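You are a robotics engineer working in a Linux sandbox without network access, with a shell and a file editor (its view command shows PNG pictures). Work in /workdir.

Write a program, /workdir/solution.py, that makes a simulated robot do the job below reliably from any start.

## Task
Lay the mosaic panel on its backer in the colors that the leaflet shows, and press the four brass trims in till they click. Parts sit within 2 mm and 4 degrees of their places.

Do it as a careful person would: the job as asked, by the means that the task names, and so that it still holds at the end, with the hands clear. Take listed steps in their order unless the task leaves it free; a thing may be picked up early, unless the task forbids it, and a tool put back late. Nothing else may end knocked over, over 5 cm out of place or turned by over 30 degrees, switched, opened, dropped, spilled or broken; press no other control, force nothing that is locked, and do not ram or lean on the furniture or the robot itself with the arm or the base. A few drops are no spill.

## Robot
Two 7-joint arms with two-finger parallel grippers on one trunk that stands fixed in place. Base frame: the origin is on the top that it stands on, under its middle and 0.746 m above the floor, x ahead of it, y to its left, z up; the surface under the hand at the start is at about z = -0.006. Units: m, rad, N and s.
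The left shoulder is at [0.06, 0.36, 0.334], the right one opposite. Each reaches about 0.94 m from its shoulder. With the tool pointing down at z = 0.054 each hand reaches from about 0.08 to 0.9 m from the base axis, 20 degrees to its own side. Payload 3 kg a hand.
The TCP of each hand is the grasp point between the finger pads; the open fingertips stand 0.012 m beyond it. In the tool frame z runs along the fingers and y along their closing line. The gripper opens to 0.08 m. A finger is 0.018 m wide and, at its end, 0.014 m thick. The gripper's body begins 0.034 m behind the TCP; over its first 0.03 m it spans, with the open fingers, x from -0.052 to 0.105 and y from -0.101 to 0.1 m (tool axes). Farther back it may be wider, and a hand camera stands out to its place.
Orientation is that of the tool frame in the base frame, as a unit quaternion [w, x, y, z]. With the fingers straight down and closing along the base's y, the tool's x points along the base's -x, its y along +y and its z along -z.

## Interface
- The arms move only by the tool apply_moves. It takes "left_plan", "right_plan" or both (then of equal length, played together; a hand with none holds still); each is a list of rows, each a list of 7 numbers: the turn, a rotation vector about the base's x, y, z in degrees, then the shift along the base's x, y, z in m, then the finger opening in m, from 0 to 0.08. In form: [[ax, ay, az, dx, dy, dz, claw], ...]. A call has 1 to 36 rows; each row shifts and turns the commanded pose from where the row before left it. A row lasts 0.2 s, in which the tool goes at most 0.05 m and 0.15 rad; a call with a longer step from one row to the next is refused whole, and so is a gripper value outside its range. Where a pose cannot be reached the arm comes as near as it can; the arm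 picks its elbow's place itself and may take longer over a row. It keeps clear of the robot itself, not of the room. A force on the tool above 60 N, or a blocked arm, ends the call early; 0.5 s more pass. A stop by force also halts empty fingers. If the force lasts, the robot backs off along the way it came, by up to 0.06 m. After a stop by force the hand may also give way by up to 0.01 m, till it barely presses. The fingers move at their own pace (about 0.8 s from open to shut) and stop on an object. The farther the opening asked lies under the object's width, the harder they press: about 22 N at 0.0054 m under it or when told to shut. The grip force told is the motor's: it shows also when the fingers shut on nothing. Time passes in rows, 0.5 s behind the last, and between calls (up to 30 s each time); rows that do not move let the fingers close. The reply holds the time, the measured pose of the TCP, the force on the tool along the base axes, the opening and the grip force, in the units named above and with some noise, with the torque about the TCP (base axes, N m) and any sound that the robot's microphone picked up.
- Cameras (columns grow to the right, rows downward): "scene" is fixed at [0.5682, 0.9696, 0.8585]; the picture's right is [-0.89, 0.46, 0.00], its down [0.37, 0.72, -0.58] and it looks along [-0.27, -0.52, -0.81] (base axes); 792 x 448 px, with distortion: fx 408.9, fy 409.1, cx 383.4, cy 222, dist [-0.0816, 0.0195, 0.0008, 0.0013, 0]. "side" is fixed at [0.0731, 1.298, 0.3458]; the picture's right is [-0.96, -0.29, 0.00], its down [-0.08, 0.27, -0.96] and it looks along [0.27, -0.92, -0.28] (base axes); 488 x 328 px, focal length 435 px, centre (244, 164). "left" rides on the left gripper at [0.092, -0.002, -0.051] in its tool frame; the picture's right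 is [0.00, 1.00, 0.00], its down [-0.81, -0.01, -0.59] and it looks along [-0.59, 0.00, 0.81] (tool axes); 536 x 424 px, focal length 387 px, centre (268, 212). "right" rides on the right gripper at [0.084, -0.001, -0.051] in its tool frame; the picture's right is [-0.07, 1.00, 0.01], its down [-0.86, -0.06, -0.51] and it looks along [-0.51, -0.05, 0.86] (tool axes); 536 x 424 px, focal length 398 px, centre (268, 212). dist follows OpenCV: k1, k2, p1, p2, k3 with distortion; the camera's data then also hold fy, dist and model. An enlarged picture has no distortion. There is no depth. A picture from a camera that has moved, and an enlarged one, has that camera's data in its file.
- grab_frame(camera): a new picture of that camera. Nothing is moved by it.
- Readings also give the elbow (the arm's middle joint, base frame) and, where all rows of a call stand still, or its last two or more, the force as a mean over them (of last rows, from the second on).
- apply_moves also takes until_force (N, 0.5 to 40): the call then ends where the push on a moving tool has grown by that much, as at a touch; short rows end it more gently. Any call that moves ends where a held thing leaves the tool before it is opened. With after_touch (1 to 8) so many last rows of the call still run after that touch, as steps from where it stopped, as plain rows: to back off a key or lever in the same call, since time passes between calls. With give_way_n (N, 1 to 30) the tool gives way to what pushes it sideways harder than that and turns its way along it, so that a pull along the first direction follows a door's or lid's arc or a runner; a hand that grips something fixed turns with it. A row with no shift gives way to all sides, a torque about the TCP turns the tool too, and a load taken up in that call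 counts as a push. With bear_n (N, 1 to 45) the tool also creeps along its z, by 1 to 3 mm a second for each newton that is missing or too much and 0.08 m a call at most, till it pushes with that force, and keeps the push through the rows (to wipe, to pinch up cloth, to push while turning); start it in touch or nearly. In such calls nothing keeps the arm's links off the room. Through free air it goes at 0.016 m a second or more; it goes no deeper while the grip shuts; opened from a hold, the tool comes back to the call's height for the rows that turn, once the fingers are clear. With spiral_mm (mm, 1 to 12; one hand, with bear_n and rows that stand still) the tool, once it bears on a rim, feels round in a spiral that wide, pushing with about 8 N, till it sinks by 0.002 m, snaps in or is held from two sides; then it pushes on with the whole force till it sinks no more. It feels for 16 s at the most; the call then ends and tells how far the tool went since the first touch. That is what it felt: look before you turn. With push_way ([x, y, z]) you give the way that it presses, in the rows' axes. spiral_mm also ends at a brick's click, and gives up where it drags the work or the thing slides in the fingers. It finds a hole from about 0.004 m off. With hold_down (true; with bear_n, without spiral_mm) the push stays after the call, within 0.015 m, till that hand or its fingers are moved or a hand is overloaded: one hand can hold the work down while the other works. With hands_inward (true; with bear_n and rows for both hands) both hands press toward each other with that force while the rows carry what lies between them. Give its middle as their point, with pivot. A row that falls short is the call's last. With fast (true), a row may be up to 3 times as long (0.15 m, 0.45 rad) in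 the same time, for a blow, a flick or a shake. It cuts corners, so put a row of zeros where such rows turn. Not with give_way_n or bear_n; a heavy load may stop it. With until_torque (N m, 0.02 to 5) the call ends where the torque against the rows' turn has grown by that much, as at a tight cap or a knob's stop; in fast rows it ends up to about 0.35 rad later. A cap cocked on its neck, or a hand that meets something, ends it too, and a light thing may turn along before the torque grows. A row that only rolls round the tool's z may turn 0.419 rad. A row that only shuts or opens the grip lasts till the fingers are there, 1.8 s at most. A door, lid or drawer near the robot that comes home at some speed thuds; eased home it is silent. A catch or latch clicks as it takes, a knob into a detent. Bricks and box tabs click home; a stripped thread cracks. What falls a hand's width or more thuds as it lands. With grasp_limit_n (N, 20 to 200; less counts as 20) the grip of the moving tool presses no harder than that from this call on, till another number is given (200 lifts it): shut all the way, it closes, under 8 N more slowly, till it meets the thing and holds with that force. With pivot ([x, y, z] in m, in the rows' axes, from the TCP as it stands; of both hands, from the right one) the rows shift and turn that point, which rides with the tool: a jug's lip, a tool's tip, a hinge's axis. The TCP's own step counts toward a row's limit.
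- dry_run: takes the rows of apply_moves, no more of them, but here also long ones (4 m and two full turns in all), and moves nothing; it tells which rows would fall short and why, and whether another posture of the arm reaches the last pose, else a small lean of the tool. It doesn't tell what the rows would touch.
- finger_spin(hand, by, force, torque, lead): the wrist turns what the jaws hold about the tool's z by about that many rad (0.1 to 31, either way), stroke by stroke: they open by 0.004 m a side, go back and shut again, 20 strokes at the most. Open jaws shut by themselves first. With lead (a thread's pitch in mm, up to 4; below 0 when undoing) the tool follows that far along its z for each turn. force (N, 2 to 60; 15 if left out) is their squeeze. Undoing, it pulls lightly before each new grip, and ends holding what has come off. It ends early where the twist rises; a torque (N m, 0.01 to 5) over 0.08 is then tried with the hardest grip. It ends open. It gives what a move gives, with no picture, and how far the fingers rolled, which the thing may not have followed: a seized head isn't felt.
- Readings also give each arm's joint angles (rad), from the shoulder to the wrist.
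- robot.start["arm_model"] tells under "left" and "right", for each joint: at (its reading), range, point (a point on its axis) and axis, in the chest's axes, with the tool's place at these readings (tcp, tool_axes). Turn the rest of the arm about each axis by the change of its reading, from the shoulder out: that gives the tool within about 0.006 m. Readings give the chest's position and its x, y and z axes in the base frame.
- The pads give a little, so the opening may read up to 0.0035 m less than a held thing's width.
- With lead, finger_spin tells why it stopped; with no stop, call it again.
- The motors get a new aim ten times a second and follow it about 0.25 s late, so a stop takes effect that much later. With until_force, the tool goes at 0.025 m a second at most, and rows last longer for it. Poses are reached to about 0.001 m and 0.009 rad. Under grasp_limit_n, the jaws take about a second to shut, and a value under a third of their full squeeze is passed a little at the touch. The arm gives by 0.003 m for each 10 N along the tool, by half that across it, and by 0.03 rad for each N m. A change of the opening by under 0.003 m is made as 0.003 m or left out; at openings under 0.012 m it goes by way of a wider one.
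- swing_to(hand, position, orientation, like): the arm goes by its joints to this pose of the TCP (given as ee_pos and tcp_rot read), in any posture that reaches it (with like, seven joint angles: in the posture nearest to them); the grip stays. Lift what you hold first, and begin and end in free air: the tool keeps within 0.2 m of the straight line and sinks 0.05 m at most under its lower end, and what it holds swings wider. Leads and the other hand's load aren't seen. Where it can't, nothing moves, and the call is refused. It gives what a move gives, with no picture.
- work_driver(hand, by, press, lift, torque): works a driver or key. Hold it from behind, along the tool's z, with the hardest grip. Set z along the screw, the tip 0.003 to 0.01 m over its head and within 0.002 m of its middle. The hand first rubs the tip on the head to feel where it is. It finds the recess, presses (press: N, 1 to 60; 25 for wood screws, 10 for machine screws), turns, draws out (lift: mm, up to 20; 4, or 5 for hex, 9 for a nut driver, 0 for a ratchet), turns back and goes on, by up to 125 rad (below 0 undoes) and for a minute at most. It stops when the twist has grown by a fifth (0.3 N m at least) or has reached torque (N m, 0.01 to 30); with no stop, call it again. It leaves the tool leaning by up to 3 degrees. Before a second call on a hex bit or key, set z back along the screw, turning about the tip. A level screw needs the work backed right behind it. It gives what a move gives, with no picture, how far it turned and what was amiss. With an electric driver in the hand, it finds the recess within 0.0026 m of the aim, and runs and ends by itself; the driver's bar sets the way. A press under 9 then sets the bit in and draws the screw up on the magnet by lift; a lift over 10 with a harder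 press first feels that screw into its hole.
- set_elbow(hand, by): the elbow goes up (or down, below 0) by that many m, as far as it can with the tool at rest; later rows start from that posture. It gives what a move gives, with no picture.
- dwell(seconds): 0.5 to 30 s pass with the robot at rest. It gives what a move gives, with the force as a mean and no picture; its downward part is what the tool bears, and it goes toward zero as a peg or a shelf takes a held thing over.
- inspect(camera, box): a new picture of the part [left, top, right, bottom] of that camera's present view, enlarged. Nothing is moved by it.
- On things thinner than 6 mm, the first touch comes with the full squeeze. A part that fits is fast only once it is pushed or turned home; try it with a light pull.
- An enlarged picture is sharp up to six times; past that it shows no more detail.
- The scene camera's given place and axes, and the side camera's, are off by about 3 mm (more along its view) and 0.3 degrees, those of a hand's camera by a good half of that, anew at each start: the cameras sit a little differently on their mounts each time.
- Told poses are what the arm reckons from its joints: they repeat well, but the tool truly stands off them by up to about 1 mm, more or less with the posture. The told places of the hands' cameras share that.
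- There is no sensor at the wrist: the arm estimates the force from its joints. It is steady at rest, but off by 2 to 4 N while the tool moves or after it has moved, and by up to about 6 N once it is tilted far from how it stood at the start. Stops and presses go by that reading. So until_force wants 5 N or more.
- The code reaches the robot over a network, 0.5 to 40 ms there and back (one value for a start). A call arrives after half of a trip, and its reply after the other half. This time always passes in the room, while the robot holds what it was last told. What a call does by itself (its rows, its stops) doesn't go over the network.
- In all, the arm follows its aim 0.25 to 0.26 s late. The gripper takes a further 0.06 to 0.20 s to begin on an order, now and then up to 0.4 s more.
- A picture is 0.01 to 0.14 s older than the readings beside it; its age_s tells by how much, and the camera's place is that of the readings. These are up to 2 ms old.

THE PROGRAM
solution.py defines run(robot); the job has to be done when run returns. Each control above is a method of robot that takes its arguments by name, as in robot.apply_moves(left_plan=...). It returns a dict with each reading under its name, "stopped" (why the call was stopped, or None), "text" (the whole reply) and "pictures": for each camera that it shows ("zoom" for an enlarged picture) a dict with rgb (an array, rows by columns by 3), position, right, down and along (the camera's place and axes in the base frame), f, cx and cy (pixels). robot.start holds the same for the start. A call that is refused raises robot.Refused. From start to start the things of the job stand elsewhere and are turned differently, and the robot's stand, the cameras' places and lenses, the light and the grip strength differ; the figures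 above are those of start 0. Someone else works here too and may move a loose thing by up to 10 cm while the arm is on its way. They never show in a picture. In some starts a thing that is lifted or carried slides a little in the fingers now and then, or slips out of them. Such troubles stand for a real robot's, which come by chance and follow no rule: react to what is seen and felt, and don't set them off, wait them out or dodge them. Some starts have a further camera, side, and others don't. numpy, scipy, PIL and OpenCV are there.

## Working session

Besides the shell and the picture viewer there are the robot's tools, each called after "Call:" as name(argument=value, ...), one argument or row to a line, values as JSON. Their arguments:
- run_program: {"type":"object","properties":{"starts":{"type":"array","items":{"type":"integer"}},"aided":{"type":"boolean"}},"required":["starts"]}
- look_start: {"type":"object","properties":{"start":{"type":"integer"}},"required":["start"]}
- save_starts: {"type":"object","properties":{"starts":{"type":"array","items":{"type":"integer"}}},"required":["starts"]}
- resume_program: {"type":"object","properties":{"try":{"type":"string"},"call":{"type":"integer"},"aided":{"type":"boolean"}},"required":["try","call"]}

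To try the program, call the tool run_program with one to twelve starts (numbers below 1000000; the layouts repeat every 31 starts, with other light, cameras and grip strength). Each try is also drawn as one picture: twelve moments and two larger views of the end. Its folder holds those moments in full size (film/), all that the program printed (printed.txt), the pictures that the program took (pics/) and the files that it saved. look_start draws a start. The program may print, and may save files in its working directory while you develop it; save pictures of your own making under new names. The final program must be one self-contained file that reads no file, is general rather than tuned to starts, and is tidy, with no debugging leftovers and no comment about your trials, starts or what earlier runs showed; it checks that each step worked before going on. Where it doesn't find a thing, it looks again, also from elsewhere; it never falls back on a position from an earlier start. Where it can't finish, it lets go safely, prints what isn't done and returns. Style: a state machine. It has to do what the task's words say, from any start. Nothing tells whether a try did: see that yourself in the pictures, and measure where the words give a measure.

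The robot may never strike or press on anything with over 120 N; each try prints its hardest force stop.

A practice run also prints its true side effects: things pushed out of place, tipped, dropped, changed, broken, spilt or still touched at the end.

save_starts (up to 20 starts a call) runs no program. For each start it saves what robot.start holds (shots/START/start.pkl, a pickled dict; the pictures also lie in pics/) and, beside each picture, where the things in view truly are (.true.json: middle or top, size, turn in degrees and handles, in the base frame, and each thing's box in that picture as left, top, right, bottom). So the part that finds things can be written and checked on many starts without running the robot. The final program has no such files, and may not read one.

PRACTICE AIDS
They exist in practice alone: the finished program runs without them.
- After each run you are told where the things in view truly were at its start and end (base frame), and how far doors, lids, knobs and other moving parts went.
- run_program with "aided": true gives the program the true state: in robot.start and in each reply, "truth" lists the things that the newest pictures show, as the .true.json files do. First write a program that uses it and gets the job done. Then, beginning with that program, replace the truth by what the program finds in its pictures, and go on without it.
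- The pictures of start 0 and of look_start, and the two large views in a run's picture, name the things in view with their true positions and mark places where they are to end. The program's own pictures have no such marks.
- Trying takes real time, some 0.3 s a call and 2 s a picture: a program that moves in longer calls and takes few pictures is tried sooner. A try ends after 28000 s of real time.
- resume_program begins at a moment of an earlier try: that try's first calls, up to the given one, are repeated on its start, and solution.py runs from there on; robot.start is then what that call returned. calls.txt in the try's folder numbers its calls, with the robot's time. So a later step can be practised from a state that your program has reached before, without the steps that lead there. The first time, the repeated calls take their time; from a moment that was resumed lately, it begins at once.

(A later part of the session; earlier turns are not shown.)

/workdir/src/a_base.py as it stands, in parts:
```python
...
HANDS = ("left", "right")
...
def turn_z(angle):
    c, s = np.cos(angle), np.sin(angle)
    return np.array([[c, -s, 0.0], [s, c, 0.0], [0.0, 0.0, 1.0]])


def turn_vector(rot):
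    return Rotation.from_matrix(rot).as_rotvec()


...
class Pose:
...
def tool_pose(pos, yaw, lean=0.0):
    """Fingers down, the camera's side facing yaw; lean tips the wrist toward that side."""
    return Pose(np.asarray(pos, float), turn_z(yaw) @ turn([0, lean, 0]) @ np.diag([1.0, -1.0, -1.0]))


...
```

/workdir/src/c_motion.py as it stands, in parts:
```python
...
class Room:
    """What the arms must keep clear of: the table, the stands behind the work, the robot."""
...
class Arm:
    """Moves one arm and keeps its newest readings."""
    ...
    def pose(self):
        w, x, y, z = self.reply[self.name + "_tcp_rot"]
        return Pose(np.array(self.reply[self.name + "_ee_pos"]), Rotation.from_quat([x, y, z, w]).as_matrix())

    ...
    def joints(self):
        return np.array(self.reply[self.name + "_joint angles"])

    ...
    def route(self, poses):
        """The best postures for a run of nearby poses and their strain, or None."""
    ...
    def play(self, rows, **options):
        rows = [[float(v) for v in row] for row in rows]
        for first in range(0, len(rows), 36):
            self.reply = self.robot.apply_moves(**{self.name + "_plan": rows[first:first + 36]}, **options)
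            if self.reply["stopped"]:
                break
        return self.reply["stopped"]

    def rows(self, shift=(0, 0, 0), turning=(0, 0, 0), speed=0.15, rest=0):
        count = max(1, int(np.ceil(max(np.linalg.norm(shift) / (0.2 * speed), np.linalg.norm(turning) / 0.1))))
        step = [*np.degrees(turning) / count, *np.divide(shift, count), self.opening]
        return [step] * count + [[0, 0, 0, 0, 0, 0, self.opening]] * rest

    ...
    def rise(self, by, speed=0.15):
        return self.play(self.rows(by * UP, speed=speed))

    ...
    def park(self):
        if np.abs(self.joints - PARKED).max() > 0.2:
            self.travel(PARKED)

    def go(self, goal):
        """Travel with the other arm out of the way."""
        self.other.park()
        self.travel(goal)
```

Call:
run_program(
  starts=[0,4,2,9,10],
  aided=true,
)

```text
start 0: the program crashed; ended at 95 s after 73 calls; force stops 0; side effects: none; picture: runs/008_start0/film.png
truly, at the start (base frame, m): ribbed backer middle [0.407, 0.365, 0.002], turned -104.0 degrees; long white tile middle [0.406, 0.744, -0.001], turned -88.0 degrees; short black tile middle [0.393, 0.149, -0.001], turned -87.0 degrees; medium brown tile middle [0.355, 0.728, -0.001], turned -113.0 degrees; medium green tile middle [0.308, 0.113, -0.001], turned -167.0 degrees; long brown tile middle [0.521, 0.712, -0.001], turned -98.0 degrees; short white tile middle [0.329, 0.187, -0.001], turned -112.0 degrees; short brown tile middle [0.293, 0.2, -0.001], turned -107.0 degrees; medium white tile middle [0.284, 0.774, -0.001], turned -117.0 degrees; long black tile middle [0.339, 0.613, -0.001], turned 76.0 degrees; long green tile middle [0.434, 0.134, -0.001], turned 85.0 degrees;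 medium black tile middle [0.386, 0.561, -0.001], turned -123.0 degrees; short brown tile middle [0.195, 0.235, -0.001], turned -92.0 degrees; medium brown tile middle [0.219, 0.587, -0.001], turned -118.0 degrees; short green tile middle [0.459, 0.668, -0.001], turned 121.0 degrees; long white tile middle [0.5, 0.593, -0.001], turned 94.0 degrees
truly, at the end (base frame, m): ribbed backer middle [0.407, 0.365, 0.002], turned -104.0 degrees; long white tile middle [0.406, 0.744, -0.001], turned -88.0 degrees; short black tile middle [0.393, 0.149, -0.001], turned -87.0 degrees; medium brown tile middle [0.355, 0.728, -0.001], turned -113.0 degrees; medium green tile middle [0.308, 0.113, -0.001], turned -167.0 degrees; long brown tile middle [0.521, 0.712, -0.001], turned -98.0 degrees; short white tile middle [0.329, 0.187, -0.001], turned -112.0 degrees; short brown tile middle [0.293, 0.2, -0.001], turned -107.0 degrees; medium white tile middle [0.284, 0.774, -0.001], turned -117.0 degrees; long black tile middle [0.339, 0.613, -0.001], turned 76.0 degrees; long green tile middle [0.434, 0.134, -0.001], turned 85.0 degrees; medium black tile middle [0.386, 0.561, -0.001], turned -123.0 degrees; short brown tile middle [0.195, 0.235, -0.001], turned -92.0 degrees; medium brown tile middle [0.219, 0.587, -0.001], turned -118.0 degrees; short green tile middle [0.459, 0.668, -0.001], turned 121.0 degrees; long white tile middle [0.5, 0.593, -0.001], turned 94.0 degrees
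no view calib
no view calib
no view calib
no view leaf2
Traceback (most recent call last):
  File "solution.py", line 467, in run
    a.glide(g.raised(0.04)); a.glide(g); out=[]
                             ~~~~~~~^^^
  File "solution.py", line 347, in glide
    raise Setback("the arm fell short")
<run_path>.Setback: the arm fell short

start 4: the program ran to its end; ended at 163 s after 119 calls; force stops 0; side effects: none; picture: runs/008_start4/film.png
truly, at the start (base frame, m): ribbed backer middle [0.372, -0.099, 0.0], turned -92.0 degrees; long white tile middle [0.383, 0.114, -0.003], turned -81.0 degrees; short black tile middle [0.452, 0.117, -0.003], turned -95.0 degrees; medium brown tile middle [0.275, 0.265, -0.003], turned -95.0 degrees; medium green tile middle [0.46, 0.316, -0.003], turned -98.0 degrees; long brown tile middle [0.168, 0.176, -0.003], turned -90.0 degrees; short white tile middle [0.283, -0.303, -0.003], turned -95.0 degrees; short brown tile middle [0.416, -0.289, -0.003], turned -95.0 degrees; medium white tile middle [0.384, 0.299, -0.003], turned -71.0 degrees; long black tile middle [0.228, 0.257, -0.003], turned 74.0 degrees; long green tile middle [0.286, 0.14, -0.003], turned -86.0 degrees; medium black tile middle [0.468, -0.306, -0.003], turned -77.0 degrees; short brown tile middle [0.234, -0.33, -0.003], turned -100.0 degrees; medium brown tile middle [0.232, 0.148, -0.003], turned -86.0 degrees; short green tile middle [0.35, -0.287, -0.003], turned 89.0 degrees; long white tile middle [0.34, 0.136, -0.003], turned -80.0 degrees
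truly, at the end (base frame, m): ribbed backer middle [0.372, -0.099, 0.0], turned -92.0 degrees; long white tile middle [0.383, 0.114, -0.003], turned -81.0 degrees; short black tile middle [0.452, 0.117, -0.003], turned -95.0 degrees; medium brown tile middle [0.275, 0.265, -0.003], turned -95.0 degrees; medium green tile middle [0.46, 0.316, -0.003], turned -98.0 degrees; long brown tile middle [0.168, 0.176, -0.003], turned -90.0 degrees; short white tile middle [0.283, -0.303, -0.003], turned -95.0 degrees; short brown tile middle [0.416, -0.289, -0.003], turned -95.0 degrees; medium white tile middle [0.384, 0.299, -0.003], turned -71.0 degrees; long black tile middle [0.228, 0.257, -0.003], turned 74.0 degrees; long green tile middle [0.286, 0.14, -0.003], turned -86.0 degrees; medium black tile middle [0.468, -0.306, -0.003], turned -77.0 degrees; short brown tile middle [0.234, -0.33, -0.003], turned -100.0 degrees; medium brown tile middle [0.232, 0.148, -0.003], turned -86.0 degrees; short green tile middle [0.35, -0.287, -0.003], turned 89.0 degrees; long white tile middle [0.34, 0.136, -0.003], turned -80.0 degrees
no view leaf2

start 2: the program ran to its end; ended at 82 s after 60 calls; force stops 0; side effects: none; picture: runs/008_start2/film.png
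truly, at the start (base frame, m): ribbed backer middle [0.361, 0.415, -0.002], turned -90.0 degrees; long white tile middle [0.277, 0.784, -0.005], turned 96.0 degrees; short black tile middle [0.312, 0.177, -0.005], turned -38.0 degrees; medium brown tile middle [0.37, 0.789, -0.005], turned -82.0 degrees; medium green tile middle [0.42, 0.807, -0.005], turned -89.0 degrees; long brown tile middle [0.147, 0.637, -0.005], turned -92.0 degrees; short white tile middle [0.376, 0.193, -0.005], turned -90.0 degrees; short brown tile middle [0.15, 0.227, -0.005], turned -105.0 degrees; medium white tile middle [0.12, 0.76, -0.005], turned -86.0 degrees; long black tile middle [0.426, 0.644, -0.005], turned -82.0 degrees; long green tile middle [0.224, 0.621, -0.005], turned -119.0 degrees; medium black tile middle [0.324, 0.801, -0.005], turned -84.0 degrees; short brown tile middle [0.264, 0.224, -0.005], turned -78.0 degrees; medium brown tile middle [0.352, 0.659, -0.005], turned 122.0 degrees; short green tile middle [0.417, 0.237, -0.005], turned -93.0 degrees; long white tile middle [0.293, 0.64, -0.005], turned -88.0 degrees
truly, at the end (base frame, m): ribbed backer middle [0.361, 0.415, -0.002], turned -90.0 degrees; long white tile middle [0.277, 0.784, -0.005], turned 96.0 degrees; short black tile middle [0.312, 0.177, -0.005], turned -38.0 degrees; medium brown tile middle [0.37, 0.789, -0.005], turned -82.0 degrees; medium green tile middle [0.42, 0.807, -0.005], turned -89.0 degrees; long brown tile middle [0.147, 0.637, -0.005], turned -92.0 degrees; short white tile middle [0.376, 0.193, -0.005], turned -90.0 degrees; short brown tile middle [0.15, 0.227, -0.005], turned -105.0 degrees; medium white tile middle [0.12, 0.76, -0.005], turned -86.0 degrees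; long black tile middle [0.426, 0.644, -0.005], turned -82.0 degrees; long green tile middle [0.224, 0.621, -0.005], turned -119.0 degrees; medium black tile middle [0.324, 0.801, -0.005], turned -84.0 degrees; short brown tile middle [0.264, 0.224, -0.005], turned -78.0 degrees; medium brown tile middle [0.352, 0.659, -0.005], turned 122.0 degrees; short green tile middle [0.417, 0.237, -0.005], turned -93.0 degrees; long white tile middle [0.293, 0.64, -0.005], turned -88.0 degrees
no view calib
no view calib
no view calib
no view calib
no view calib
no view leaf2

start 9: the program ran to its end; ended at 119 s after 79 calls; force stops 0; side effects: none; picture: runs/008_start9/film.png
truly, at the start (base frame, m): ribbed backer middle [0.355, -0.058, 0.005], turned -88.0 degrees; long white tile middle [0.289, 0.159, 0.002], turned 92.0 degrees; short black tile middle [0.071, -0.167, 0.002], turned -75.0 degrees; medium brown tile middle [0.231, 0.328, 0.002], turned -71.0 degrees; medium green tile middle [0.42, 0.301, 0.002], turned -96.0 degrees; long brown tile middle [0.37, -0.424, 0.002], turned -152.0 degrees; short white tile middle [0.268, -0.284, 0.002], turned -70.0 degrees; short brown tile middle [0.382, -0.247, 0.002], turned -78.0 degrees; medium white tile middle [0.043, 0.168, 0.002], turned -128.0 degrees; long black tile middle [0.415, 0.145, 0.002], turned -96.0 degrees; long green tile middle [0.3, 0.309, 0.002], turned 100.0 degrees; medium black tile middle [0.364, 0.28, 0.002], turned -80.0 degrees; short brown tile middle [0.373, -0.32, 0.002], turned -113.0 degrees; medium brown tile middle [0.338, 0.153, 0.002], turned 109.0 degrees; short green tile middle [0.32, -0.294, 0.002], turned -113.0 degrees; long white tile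 middle [0.247, 0.142, 0.002], turned 97.0 degrees
truly, at the end (base frame, m): ribbed backer middle [0.355, -0.058, 0.005], turned -88.0 degrees; long white tile middle [0.289, 0.159, 0.002], turned 92.0 degrees; short black tile middle [0.071, -0.167, 0.002], turned -75.0 degrees; medium brown tile middle [0.231, 0.328, 0.002], turned -71.0 degrees; medium green tile middle [0.42, 0.301, 0.002], turned -96.0 degrees; long brown tile middle [0.37, -0.424, 0.002], turned -152.0 degrees; short white tile middle [0.268, -0.284, 0.002], turned -70.0 degrees; short brown tile middle [0.382, -0.247, 0.002], turned -78.0 degrees; medium white tile middle [0.043, 0.168, 0.002], turned -128.0 degrees; long black tile middle [0.415, 0.145, 0.002], turned -96.0 degrees; long green tile middle [0.3, 0.309, 0.002], turned 100.0 degrees; medium black tile middle [0.364, 0.28, 0.002], turned -80.0 degrees; short brown tile middle [0.373, -0.32, 0.002], turned -113.0 degrees; medium brown tile middle [0.338, 0.153, 0.002], turned 109.0 degrees; short green tile middle [0.32, -0.294, 0.002], turned -113.0 degrees; long white tile middle [0.247, 0.142, 0.002], turned 97.0 degrees
no view leaf2

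start 10: the program ran to its end; ended at 109 s after 74 calls; force stops 0; side effects: none; picture: runs/008_start10/film.png
truly, at the start (base frame, m): ribbed backer middle [0.348, -0.124, 0.006], turned -94.0 degrees; long white tile middle [0.402, 0.19, 0.003], turned -70.0 degrees; short black tile middle [0.291, -0.326, 0.003], turned -82.0 degrees; medium brown tile middle [0.185, 0.265, 0.003], turned -85.0 degrees; medium green tile middle [0.462, 0.192, 0.003], turned -95.0 degrees; long brown tile middle [0.421, 0.081, 0.003], turned 76.0 degrees; short white tile middle [0.188, -0.307, 0.003], turned 88.0 degrees; short brown tile middle [0.145, -0.214, 0.003], turned -69.0 degrees; medium white tile middle [0.341, -0.348, 0.003], turned -90.0 degrees; long black tile middle [0.374, 0.09, 0.003], turned 84.0 degrees; long green tile middle [0.279, 0.233, 0.003], turned 98.0 degrees; medium black tile middle [0.147, 0.11, 0.003], turned -96.0 degrees; short brown tile middle [0.234, 0.129, 0.003], turned -105.0 degrees; medium brown tile middle [0.4, -0.343, 0.003], turned 117.0 degrees; short green tile middle [0.358, 0.269, 0.003], turned 76.0 degrees; long white tile middle [0.283, 0.1, 0.003], turned -98.0 degrees
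truly, at the end (base frame, m): ribbed backer middle [0.348, -0.124, 0.006], turned -94.0 degrees; long white tile middle [0.402, 0.19, 0.003], turned -70.0 degrees; short black tile middle [0.291, -0.326, 0.003], turned -82.0 degrees; medium brown tile middle [0.185, 0.265, 0.003], turned -85.0 degrees; medium green tile middle [0.462, 0.192, 0.003], turned -95.0 degrees; long brown tile middle [0.421, 0.081, 0.003], turned 76.0 degrees; short white tile middle [0.188, -0.307, 0.003], turned 88.0 degrees; short brown tile middle [0.145, -0.214, 0.003], turned -69.0 degrees; medium white tile middle [0.341, -0.348, 0.003], turned -90.0 degrees; long black tile middle [0.374, 0.09, 0.003], turned 84.0 degrees; long green tile middle [0.279, 0.233, 0.003], turned 98.0 degrees; medium black tile middle [0.147, 0.11, 0.003], turned -96.0 degrees; short brown tile middle [0.234, 0.129, 0.003], turned -105.0 degrees; medium brown tile middle [0.4, -0.343, 0.003], turned 117.0 degrees; short green tile middle [0.358, 0.269, 0.003], turned 76.0 degrees; long white tile middle [0.283, 0.1, 0.003], turned -98.0 degrees
no view leaf2
```

```bash
cd /workdir; cat runs/008*/servo.txt; cat > showd.py <<'E'
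import pickle,sys,glob,cv2,numpy as np
ims=[]
for f in sys.argv[2:]:
    D=pickle.load(open(f+'/data.pkl','rb'))['data']
    row=[d['pic']['rgb'][:,:,::-1] for d in D if d['tag'] in sys.argv[1].split(',')][:6]
    while len(row)<6: row.append(row[0]*0)
    ims.append(np.hstack(row))
print(D[0]['keys'])
cv2.imwrite('m1.png',cv2.resize(np.vstack(ims),None,fx=0.55,fy=0.55,interpolation=cv2.INTER_AREA))
E
python3 showd.py survey runs/007* runs/008*
```

```text
A (0.0 -0.0 0.7|-0 -8 6) (0.3 -0.4 -0.1|4 1 -6) (-0.3 0.4 0.0|-6 3 4) (-0.4 0.2 0.0|4 1 -6) (0.4 -0.1 0.0|-2 -7 4)
A (0.1 0.3 0.4|3 -0 0) (0.2 0.1 0.2|3 -0 0) (-0.1 0.2 -0.9|-7 -1 0) (0.1 -0.0 -0.1|3 -0 -8) (0.0 -0.9 -0.1|3 -0 0)
B (0.1 0.0 0.2|0 -3 5) (0.3 -0.4 -0.3|-2 7 -4) (0.3 1.0 0.2|0 -3 -4) (-0.6 -0.7 -0.1|1 -1 5) (0.5 0.0 0.1|0 -3 -4)
C (0.6 0.4 0.2|-3 -6 7) (-0.3 -0.2 0.0|-1 4 -3) (0.5 0.1 0.0|-1 4 -3) (-0.8 0.2 0.5|7 -4 -3) (0.3 0.0 -0.8|-1 4 7)
A (-0.2 0.2 0.8|-1 -1 4) (-0.4 0.3 -0.9|-1 -1 -5) (0.8 -0.7 -0.2|4 -2 -0) (-0.6 0.5 0.7|4 -2 -0) (0.8 0.2 -0.4|-4 7 2)
B (-0.6 -0.0 -0.1|3 0 -2) (0.3 -0.2 0.5|3 0 -2) (0.0 0.2 0.2|-6 -0 -2) (0.0 -0.4 0.0|3 0 -2) (0.0 -0.3 -0.2|3 0 -2)
C (0.3 0.0 0.1|-3 -0 1) (-0.5 0.5 -0.2|-3 -0 1) (-0.1 -0.5 0.1|6 0 1) (-0.1 0.1 -0.2|-3 -0 1) (-0.1 -0.1 0.0|-3 -0 1)
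['stopped', 'text', 'taken', 'truth', 'pictures']
```

View /workdir/m1.png

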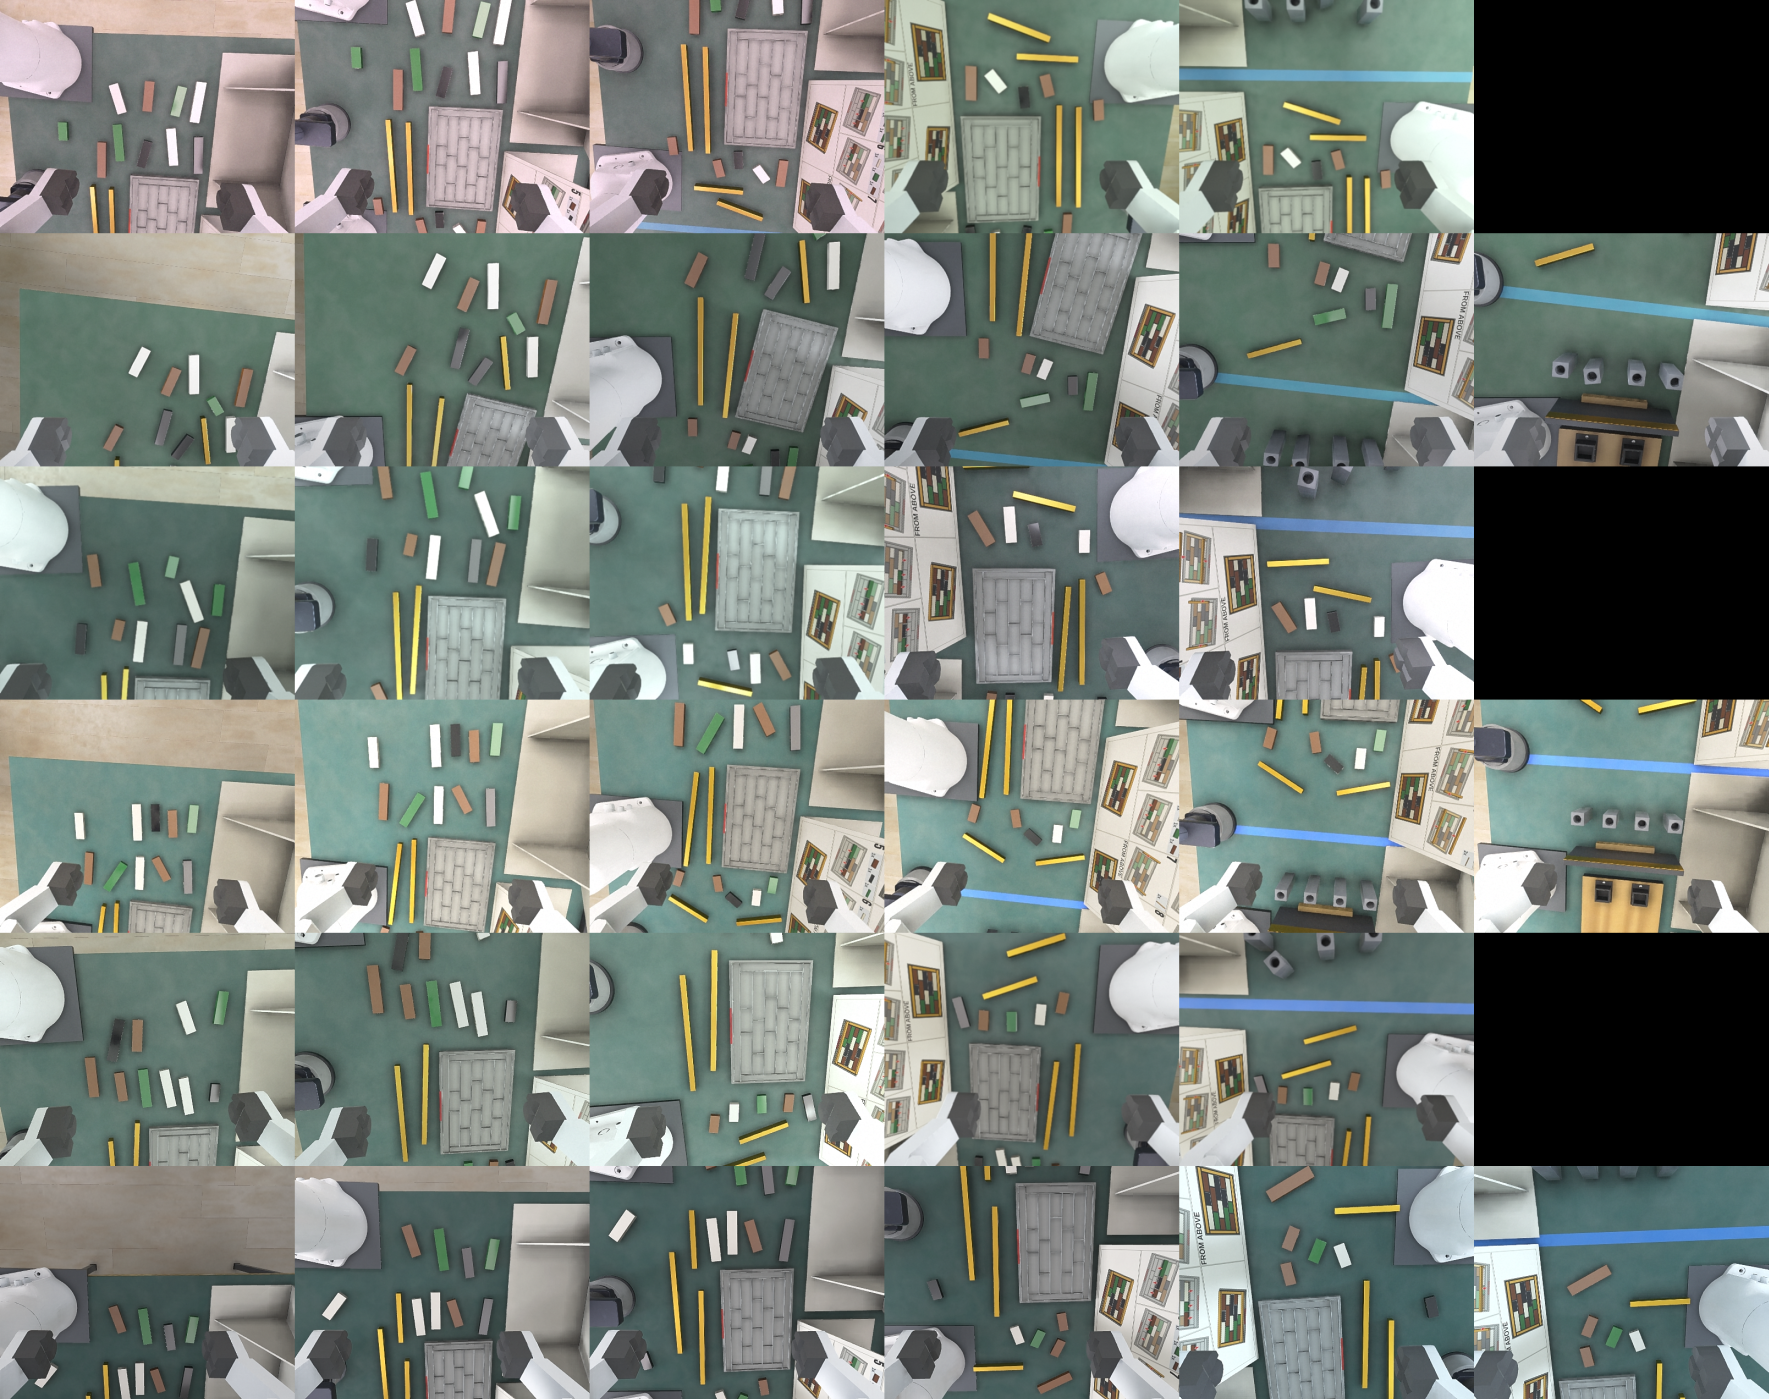

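```bash
cd /workdir; cat > ex5.py <<'E'
def run(robot):
    room=Room(); A=[Arm(robot,h,room) for h in HANDS]; A[0].other,A[1].other=A[1],A[0]
    for a in A: a.rise(0.36-a.pose.pos[2])
    for a in A: a.park()
    room.foot_x[:]=0.47
    a=A[0]; f=open('servo.txt','w')
    g=tool_pose([0.33,-0.05,0.08],np.pi/2+0.033)
    a.go(a.route([g])[0][0])
    def err(): return g.pos-a.pose.pos, turn_vector(g.rot@a.pose.rot.T)
    def E(): e,r=err(); return '(%.1f %.1f %.1f|%.0f %.0f %.0f)'%(*(-e*1000),*(-r*1000))
    out=[E()]
    for i in range(12): a.play(a.rows([0.0002,0,0])); out.append(E())
    print('xramp',*out,file=f); out=[]
    for i in range(12): a.play(a.rows([0,0,0],[0,0,0.002])); out.append(E())
    print('yawramp',*out,file=f); out=[]
    def sw(p):
        x,y,z,w=Rotation.from_matrix(p.rot).as_quat().tolist(); t=a.reply['time_s']
        a.reply=robot.swing_to(hand=a.name,position=p.pos.tolist(),orientation=[w,x,y,z],like=a.joints.tolist()); return '%.1fs'%(a.reply['time_s']-t)
    for i in range(8):
        t=sw(Pose(g.pos+[0.0003*i,0,0],turn_z(0.002*i)@g.rot)); e=E(); a.reply=robot.dwell(seconds=0.5); e2=E(); a.play(a.rows()); print('swing',i,t,e,e2,E(),file=f)
    for i in range(5):
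        t=sw(Pose(g.pos+[0.0003*i,0,0.0002*i],turn_z(0.002*i)@g.rot)); out=[E()]
        for d in (-0.003,-0.003,-0.002): a.play(a.rows([0,0,d],speed=0.01)); out.append(E())
        print('down',i,*out,file=f)
    f.close()
E
cat src/a_base.py src/b_kin.py src/c_motion.py ex5.py > solution.py
```

```text
(no output)
```

Call:
run_program(
  starts=[4],
)

```text
start 4: the program ran to its end; ended at 70 s after 78 calls; force stops 0; side effects: none; picture: runs/009_start4/film.png
truly, at the start (base frame, m): ribbed backer middle [0.372, -0.099, 0.0], turned -92.0 degrees; long white tile middle [0.383, 0.114, -0.003], turned -81.0 degrees; short black tile middle [0.452, 0.117, -0.003], turned -95.0 degrees; medium brown tile middle [0.275, 0.265, -0.003], turned -95.0 degrees; medium green tile middle [0.46, 0.316, -0.003], turned -98.0 degrees; long brown tile middle [0.168, 0.176, -0.003], turned -90.0 degrees; short white tile middle [0.283, -0.303, -0.003], turned -95.0 degrees; short brown tile middle [0.416, -0.289, -0.003], turned -95.0 degrees; medium white tile middle [0.384, 0.299, -0.003], turned -71.0 degrees; long black tile middle [0.228, 0.257, -0.003], turned 74.0 degrees; long green tile middle [0.286, 0.14, -0.003], turned -86.0 degrees; medium black tile middle [0.468, -0.306, -0.003], turned -77.0 degrees; short brown tile middle [0.234, -0.33, -0.003], turned -100.0 degrees; medium brown tile middle [0.232, 0.148, -0.003], turned -86.0 degrees; short green tile middle [0.35, -0.287, -0.003], turned 89.0 degrees; long white tile middle [0.34, 0.136, -0.003], turned -80.0 degrees
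truly, at the end (base frame, m): ribbed backer middle [0.372, -0.099, 0.0], turned -92.0 degrees; long white tile middle [0.383, 0.114, -0.003], turned -81.0 degrees; short black tile middle [0.452, 0.117, -0.003], turned -95.0 degrees; medium brown tile middle [0.275, 0.265, -0.003], turned -95.0 degrees; medium green tile middle [0.46, 0.316, -0.003], turned -98.0 degrees; long brown tile middle [0.168, 0.176, -0.003], turned -90.0 degrees; short white tile middle [0.283, -0.303, -0.003], turned -95.0 degrees; short brown tile middle [0.416, -0.289, -0.003], turned -95.0 degrees; medium white tile middle [0.384, 0.299, -0.003], turned -71.0 degrees; long black tile middle [0.228, 0.257, -0.003], turned 74.0 degrees; long green tile middle [0.286, 0.14, -0.003], turned -86.0 degrees; medium black tile middle [0.468, -0.306, -0.003], turned -77.0 degrees; short brown tile middle [0.234, -0.33, -0.003], turned -100.0 degrees; medium brown tile middle [0.232, 0.148, -0.003], turned -86.0 degrees; short green tile middle [0.35, -0.287, -0.003], turned 89.0 degrees; long white tile middle [0.34, 0.136, -0.003], turned -80.0 degrees
```

```bash
cd /workdir; cat runs/009*/servo.txt
```

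```text
xramp (0.3 -0.2 -0.2|3 -3 1) (0.1 -0.2 -0.1|1 -4 1) (0.2 -0.2 -0.0|1 -4 1) (0.1 -0.2 -0.1|1 -4 1) (1.1 0.1 -0.0|1 -4 1) (1.1 0.1 -0.0|1 -4 1) (1.1 0.1 -0.0|1 -4 1) (1.0 0.1 -0.0|1 -4 1) (1.0 0.1 -0.0|1 -4 1) (1.9 -0.1 -0.1|1 -4 1) (1.8 -0.1 -0.2|1 -4 1) (1.8 -0.1 -0.1|1 -4 1) (1.9 -0.1 -0.1|1 -4 1)
yawramp (1.9 -0.1 -0.1|1 -4 1) (1.8 -0.1 -0.1|1 -4 1) (1.8 -0.1 -0.1|1 -4 1) (1.8 -0.1 -0.1|1 -4 1) (1.9 -0.1 -0.2|1 -4 9) (1.9 -0.1 -0.2|1 -4 9) (1.9 -0.1 -0.2|1 -4 9) (1.9 -0.1 -0.2|1 -4 9) (1.9 -0.1 -0.2|1 -4 19) (1.9 -0.1 -0.2|1 -4 19) (1.9 -0.1 -0.2|1 -4 19) (1.9 -0.1 -0.2|1 -4 19)
swing 0 0.7s (0.1 -0.2 -0.1|1 -4 1) (0.2 -0.1 -0.2|1 -4 1) (0.2 -0.1 -0.2|1 -4 1)
swing 1 0.7s (0.2 -0.1 -0.2|1 -4 1) (0.2 -0.1 -0.2|1 -4 1) (0.2 -0.1 -0.2|1 -4 1)
swing 2 0.7s (0.2 -0.1 -0.2|1 -4 1) (0.2 -0.1 -0.2|1 -4 1) (0.2 -0.1 -0.2|1 -4 1)
swing 3 0.6s (1.1 -0.0 -0.1|1 -4 1) (1.1 -0.0 -0.1|1 -4 1) (1.1 -0.0 -0.1|1 -4 1)
swing 4 0.7s (1.1 -0.0 -0.1|3 -3 9) (1.1 -0.0 -0.1|3 -3 9) (1.1 -0.0 -0.1|3 -3 9)
swing 5 0.7s (1.1 -0.0 -0.1|3 -3 9) (1.1 -0.0 -0.1|3 -3 9) (1.1 -0.0 -0.1|3 -3 9)
swing 6 0.7s (2.0 -0.2 -0.3|3 -3 9) (2.0 -0.2 -0.4|3 -3 9) (2.0 -0.2 -0.4|3 -3 9)
swing 7 0.7s (2.0 -0.2 -0.4|3 -3 9) (2.0 -0.2 -0.4|3 -3 9) (2.0 -0.2 -0.4|3 -3 9)
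down 0 (0.1 -0.3 -0.4|3 -3 1) (-0.2 -0.2 -2.9|3 -3 1) (-0.0 -0.3 -5.7|3 -3 1) (-0.1 -0.3 -8.0|3 -3 1)
down 1 (0.1 -0.0 0.4|3 -3 1) (-0.2 -0.1 -2.7|3 -3 1) (-0.0 -0.4 -5.3|3 -3 1) (-0.0 -0.4 -7.6|3 -3 1)
down 2 (0.5 -0.3 -0.2|3 -3 1) (0.5 -0.5 -2.5|3 -3 1) (0.3 -0.3 -5.4|3 -3 1) (0.4 -0.3 -7.4|3 -3 1)
down 3 (1.3 -0.2 0.6|3 -3 1) (1.3 -0.2 -2.5|3 -3 1) (1.0 -0.0 -5.1|3 -3 1) (1.1 -0.1 -7.2|3 -3 1)
down 4 (1.2 -0.3 1.1|3 -3 1) (1.2 -0.4 -1.7|1 -4 11) (1.0 -0.4 -4.7|1 -4 11) (0.9 -0.2 -7.0|1 -4 11)
```

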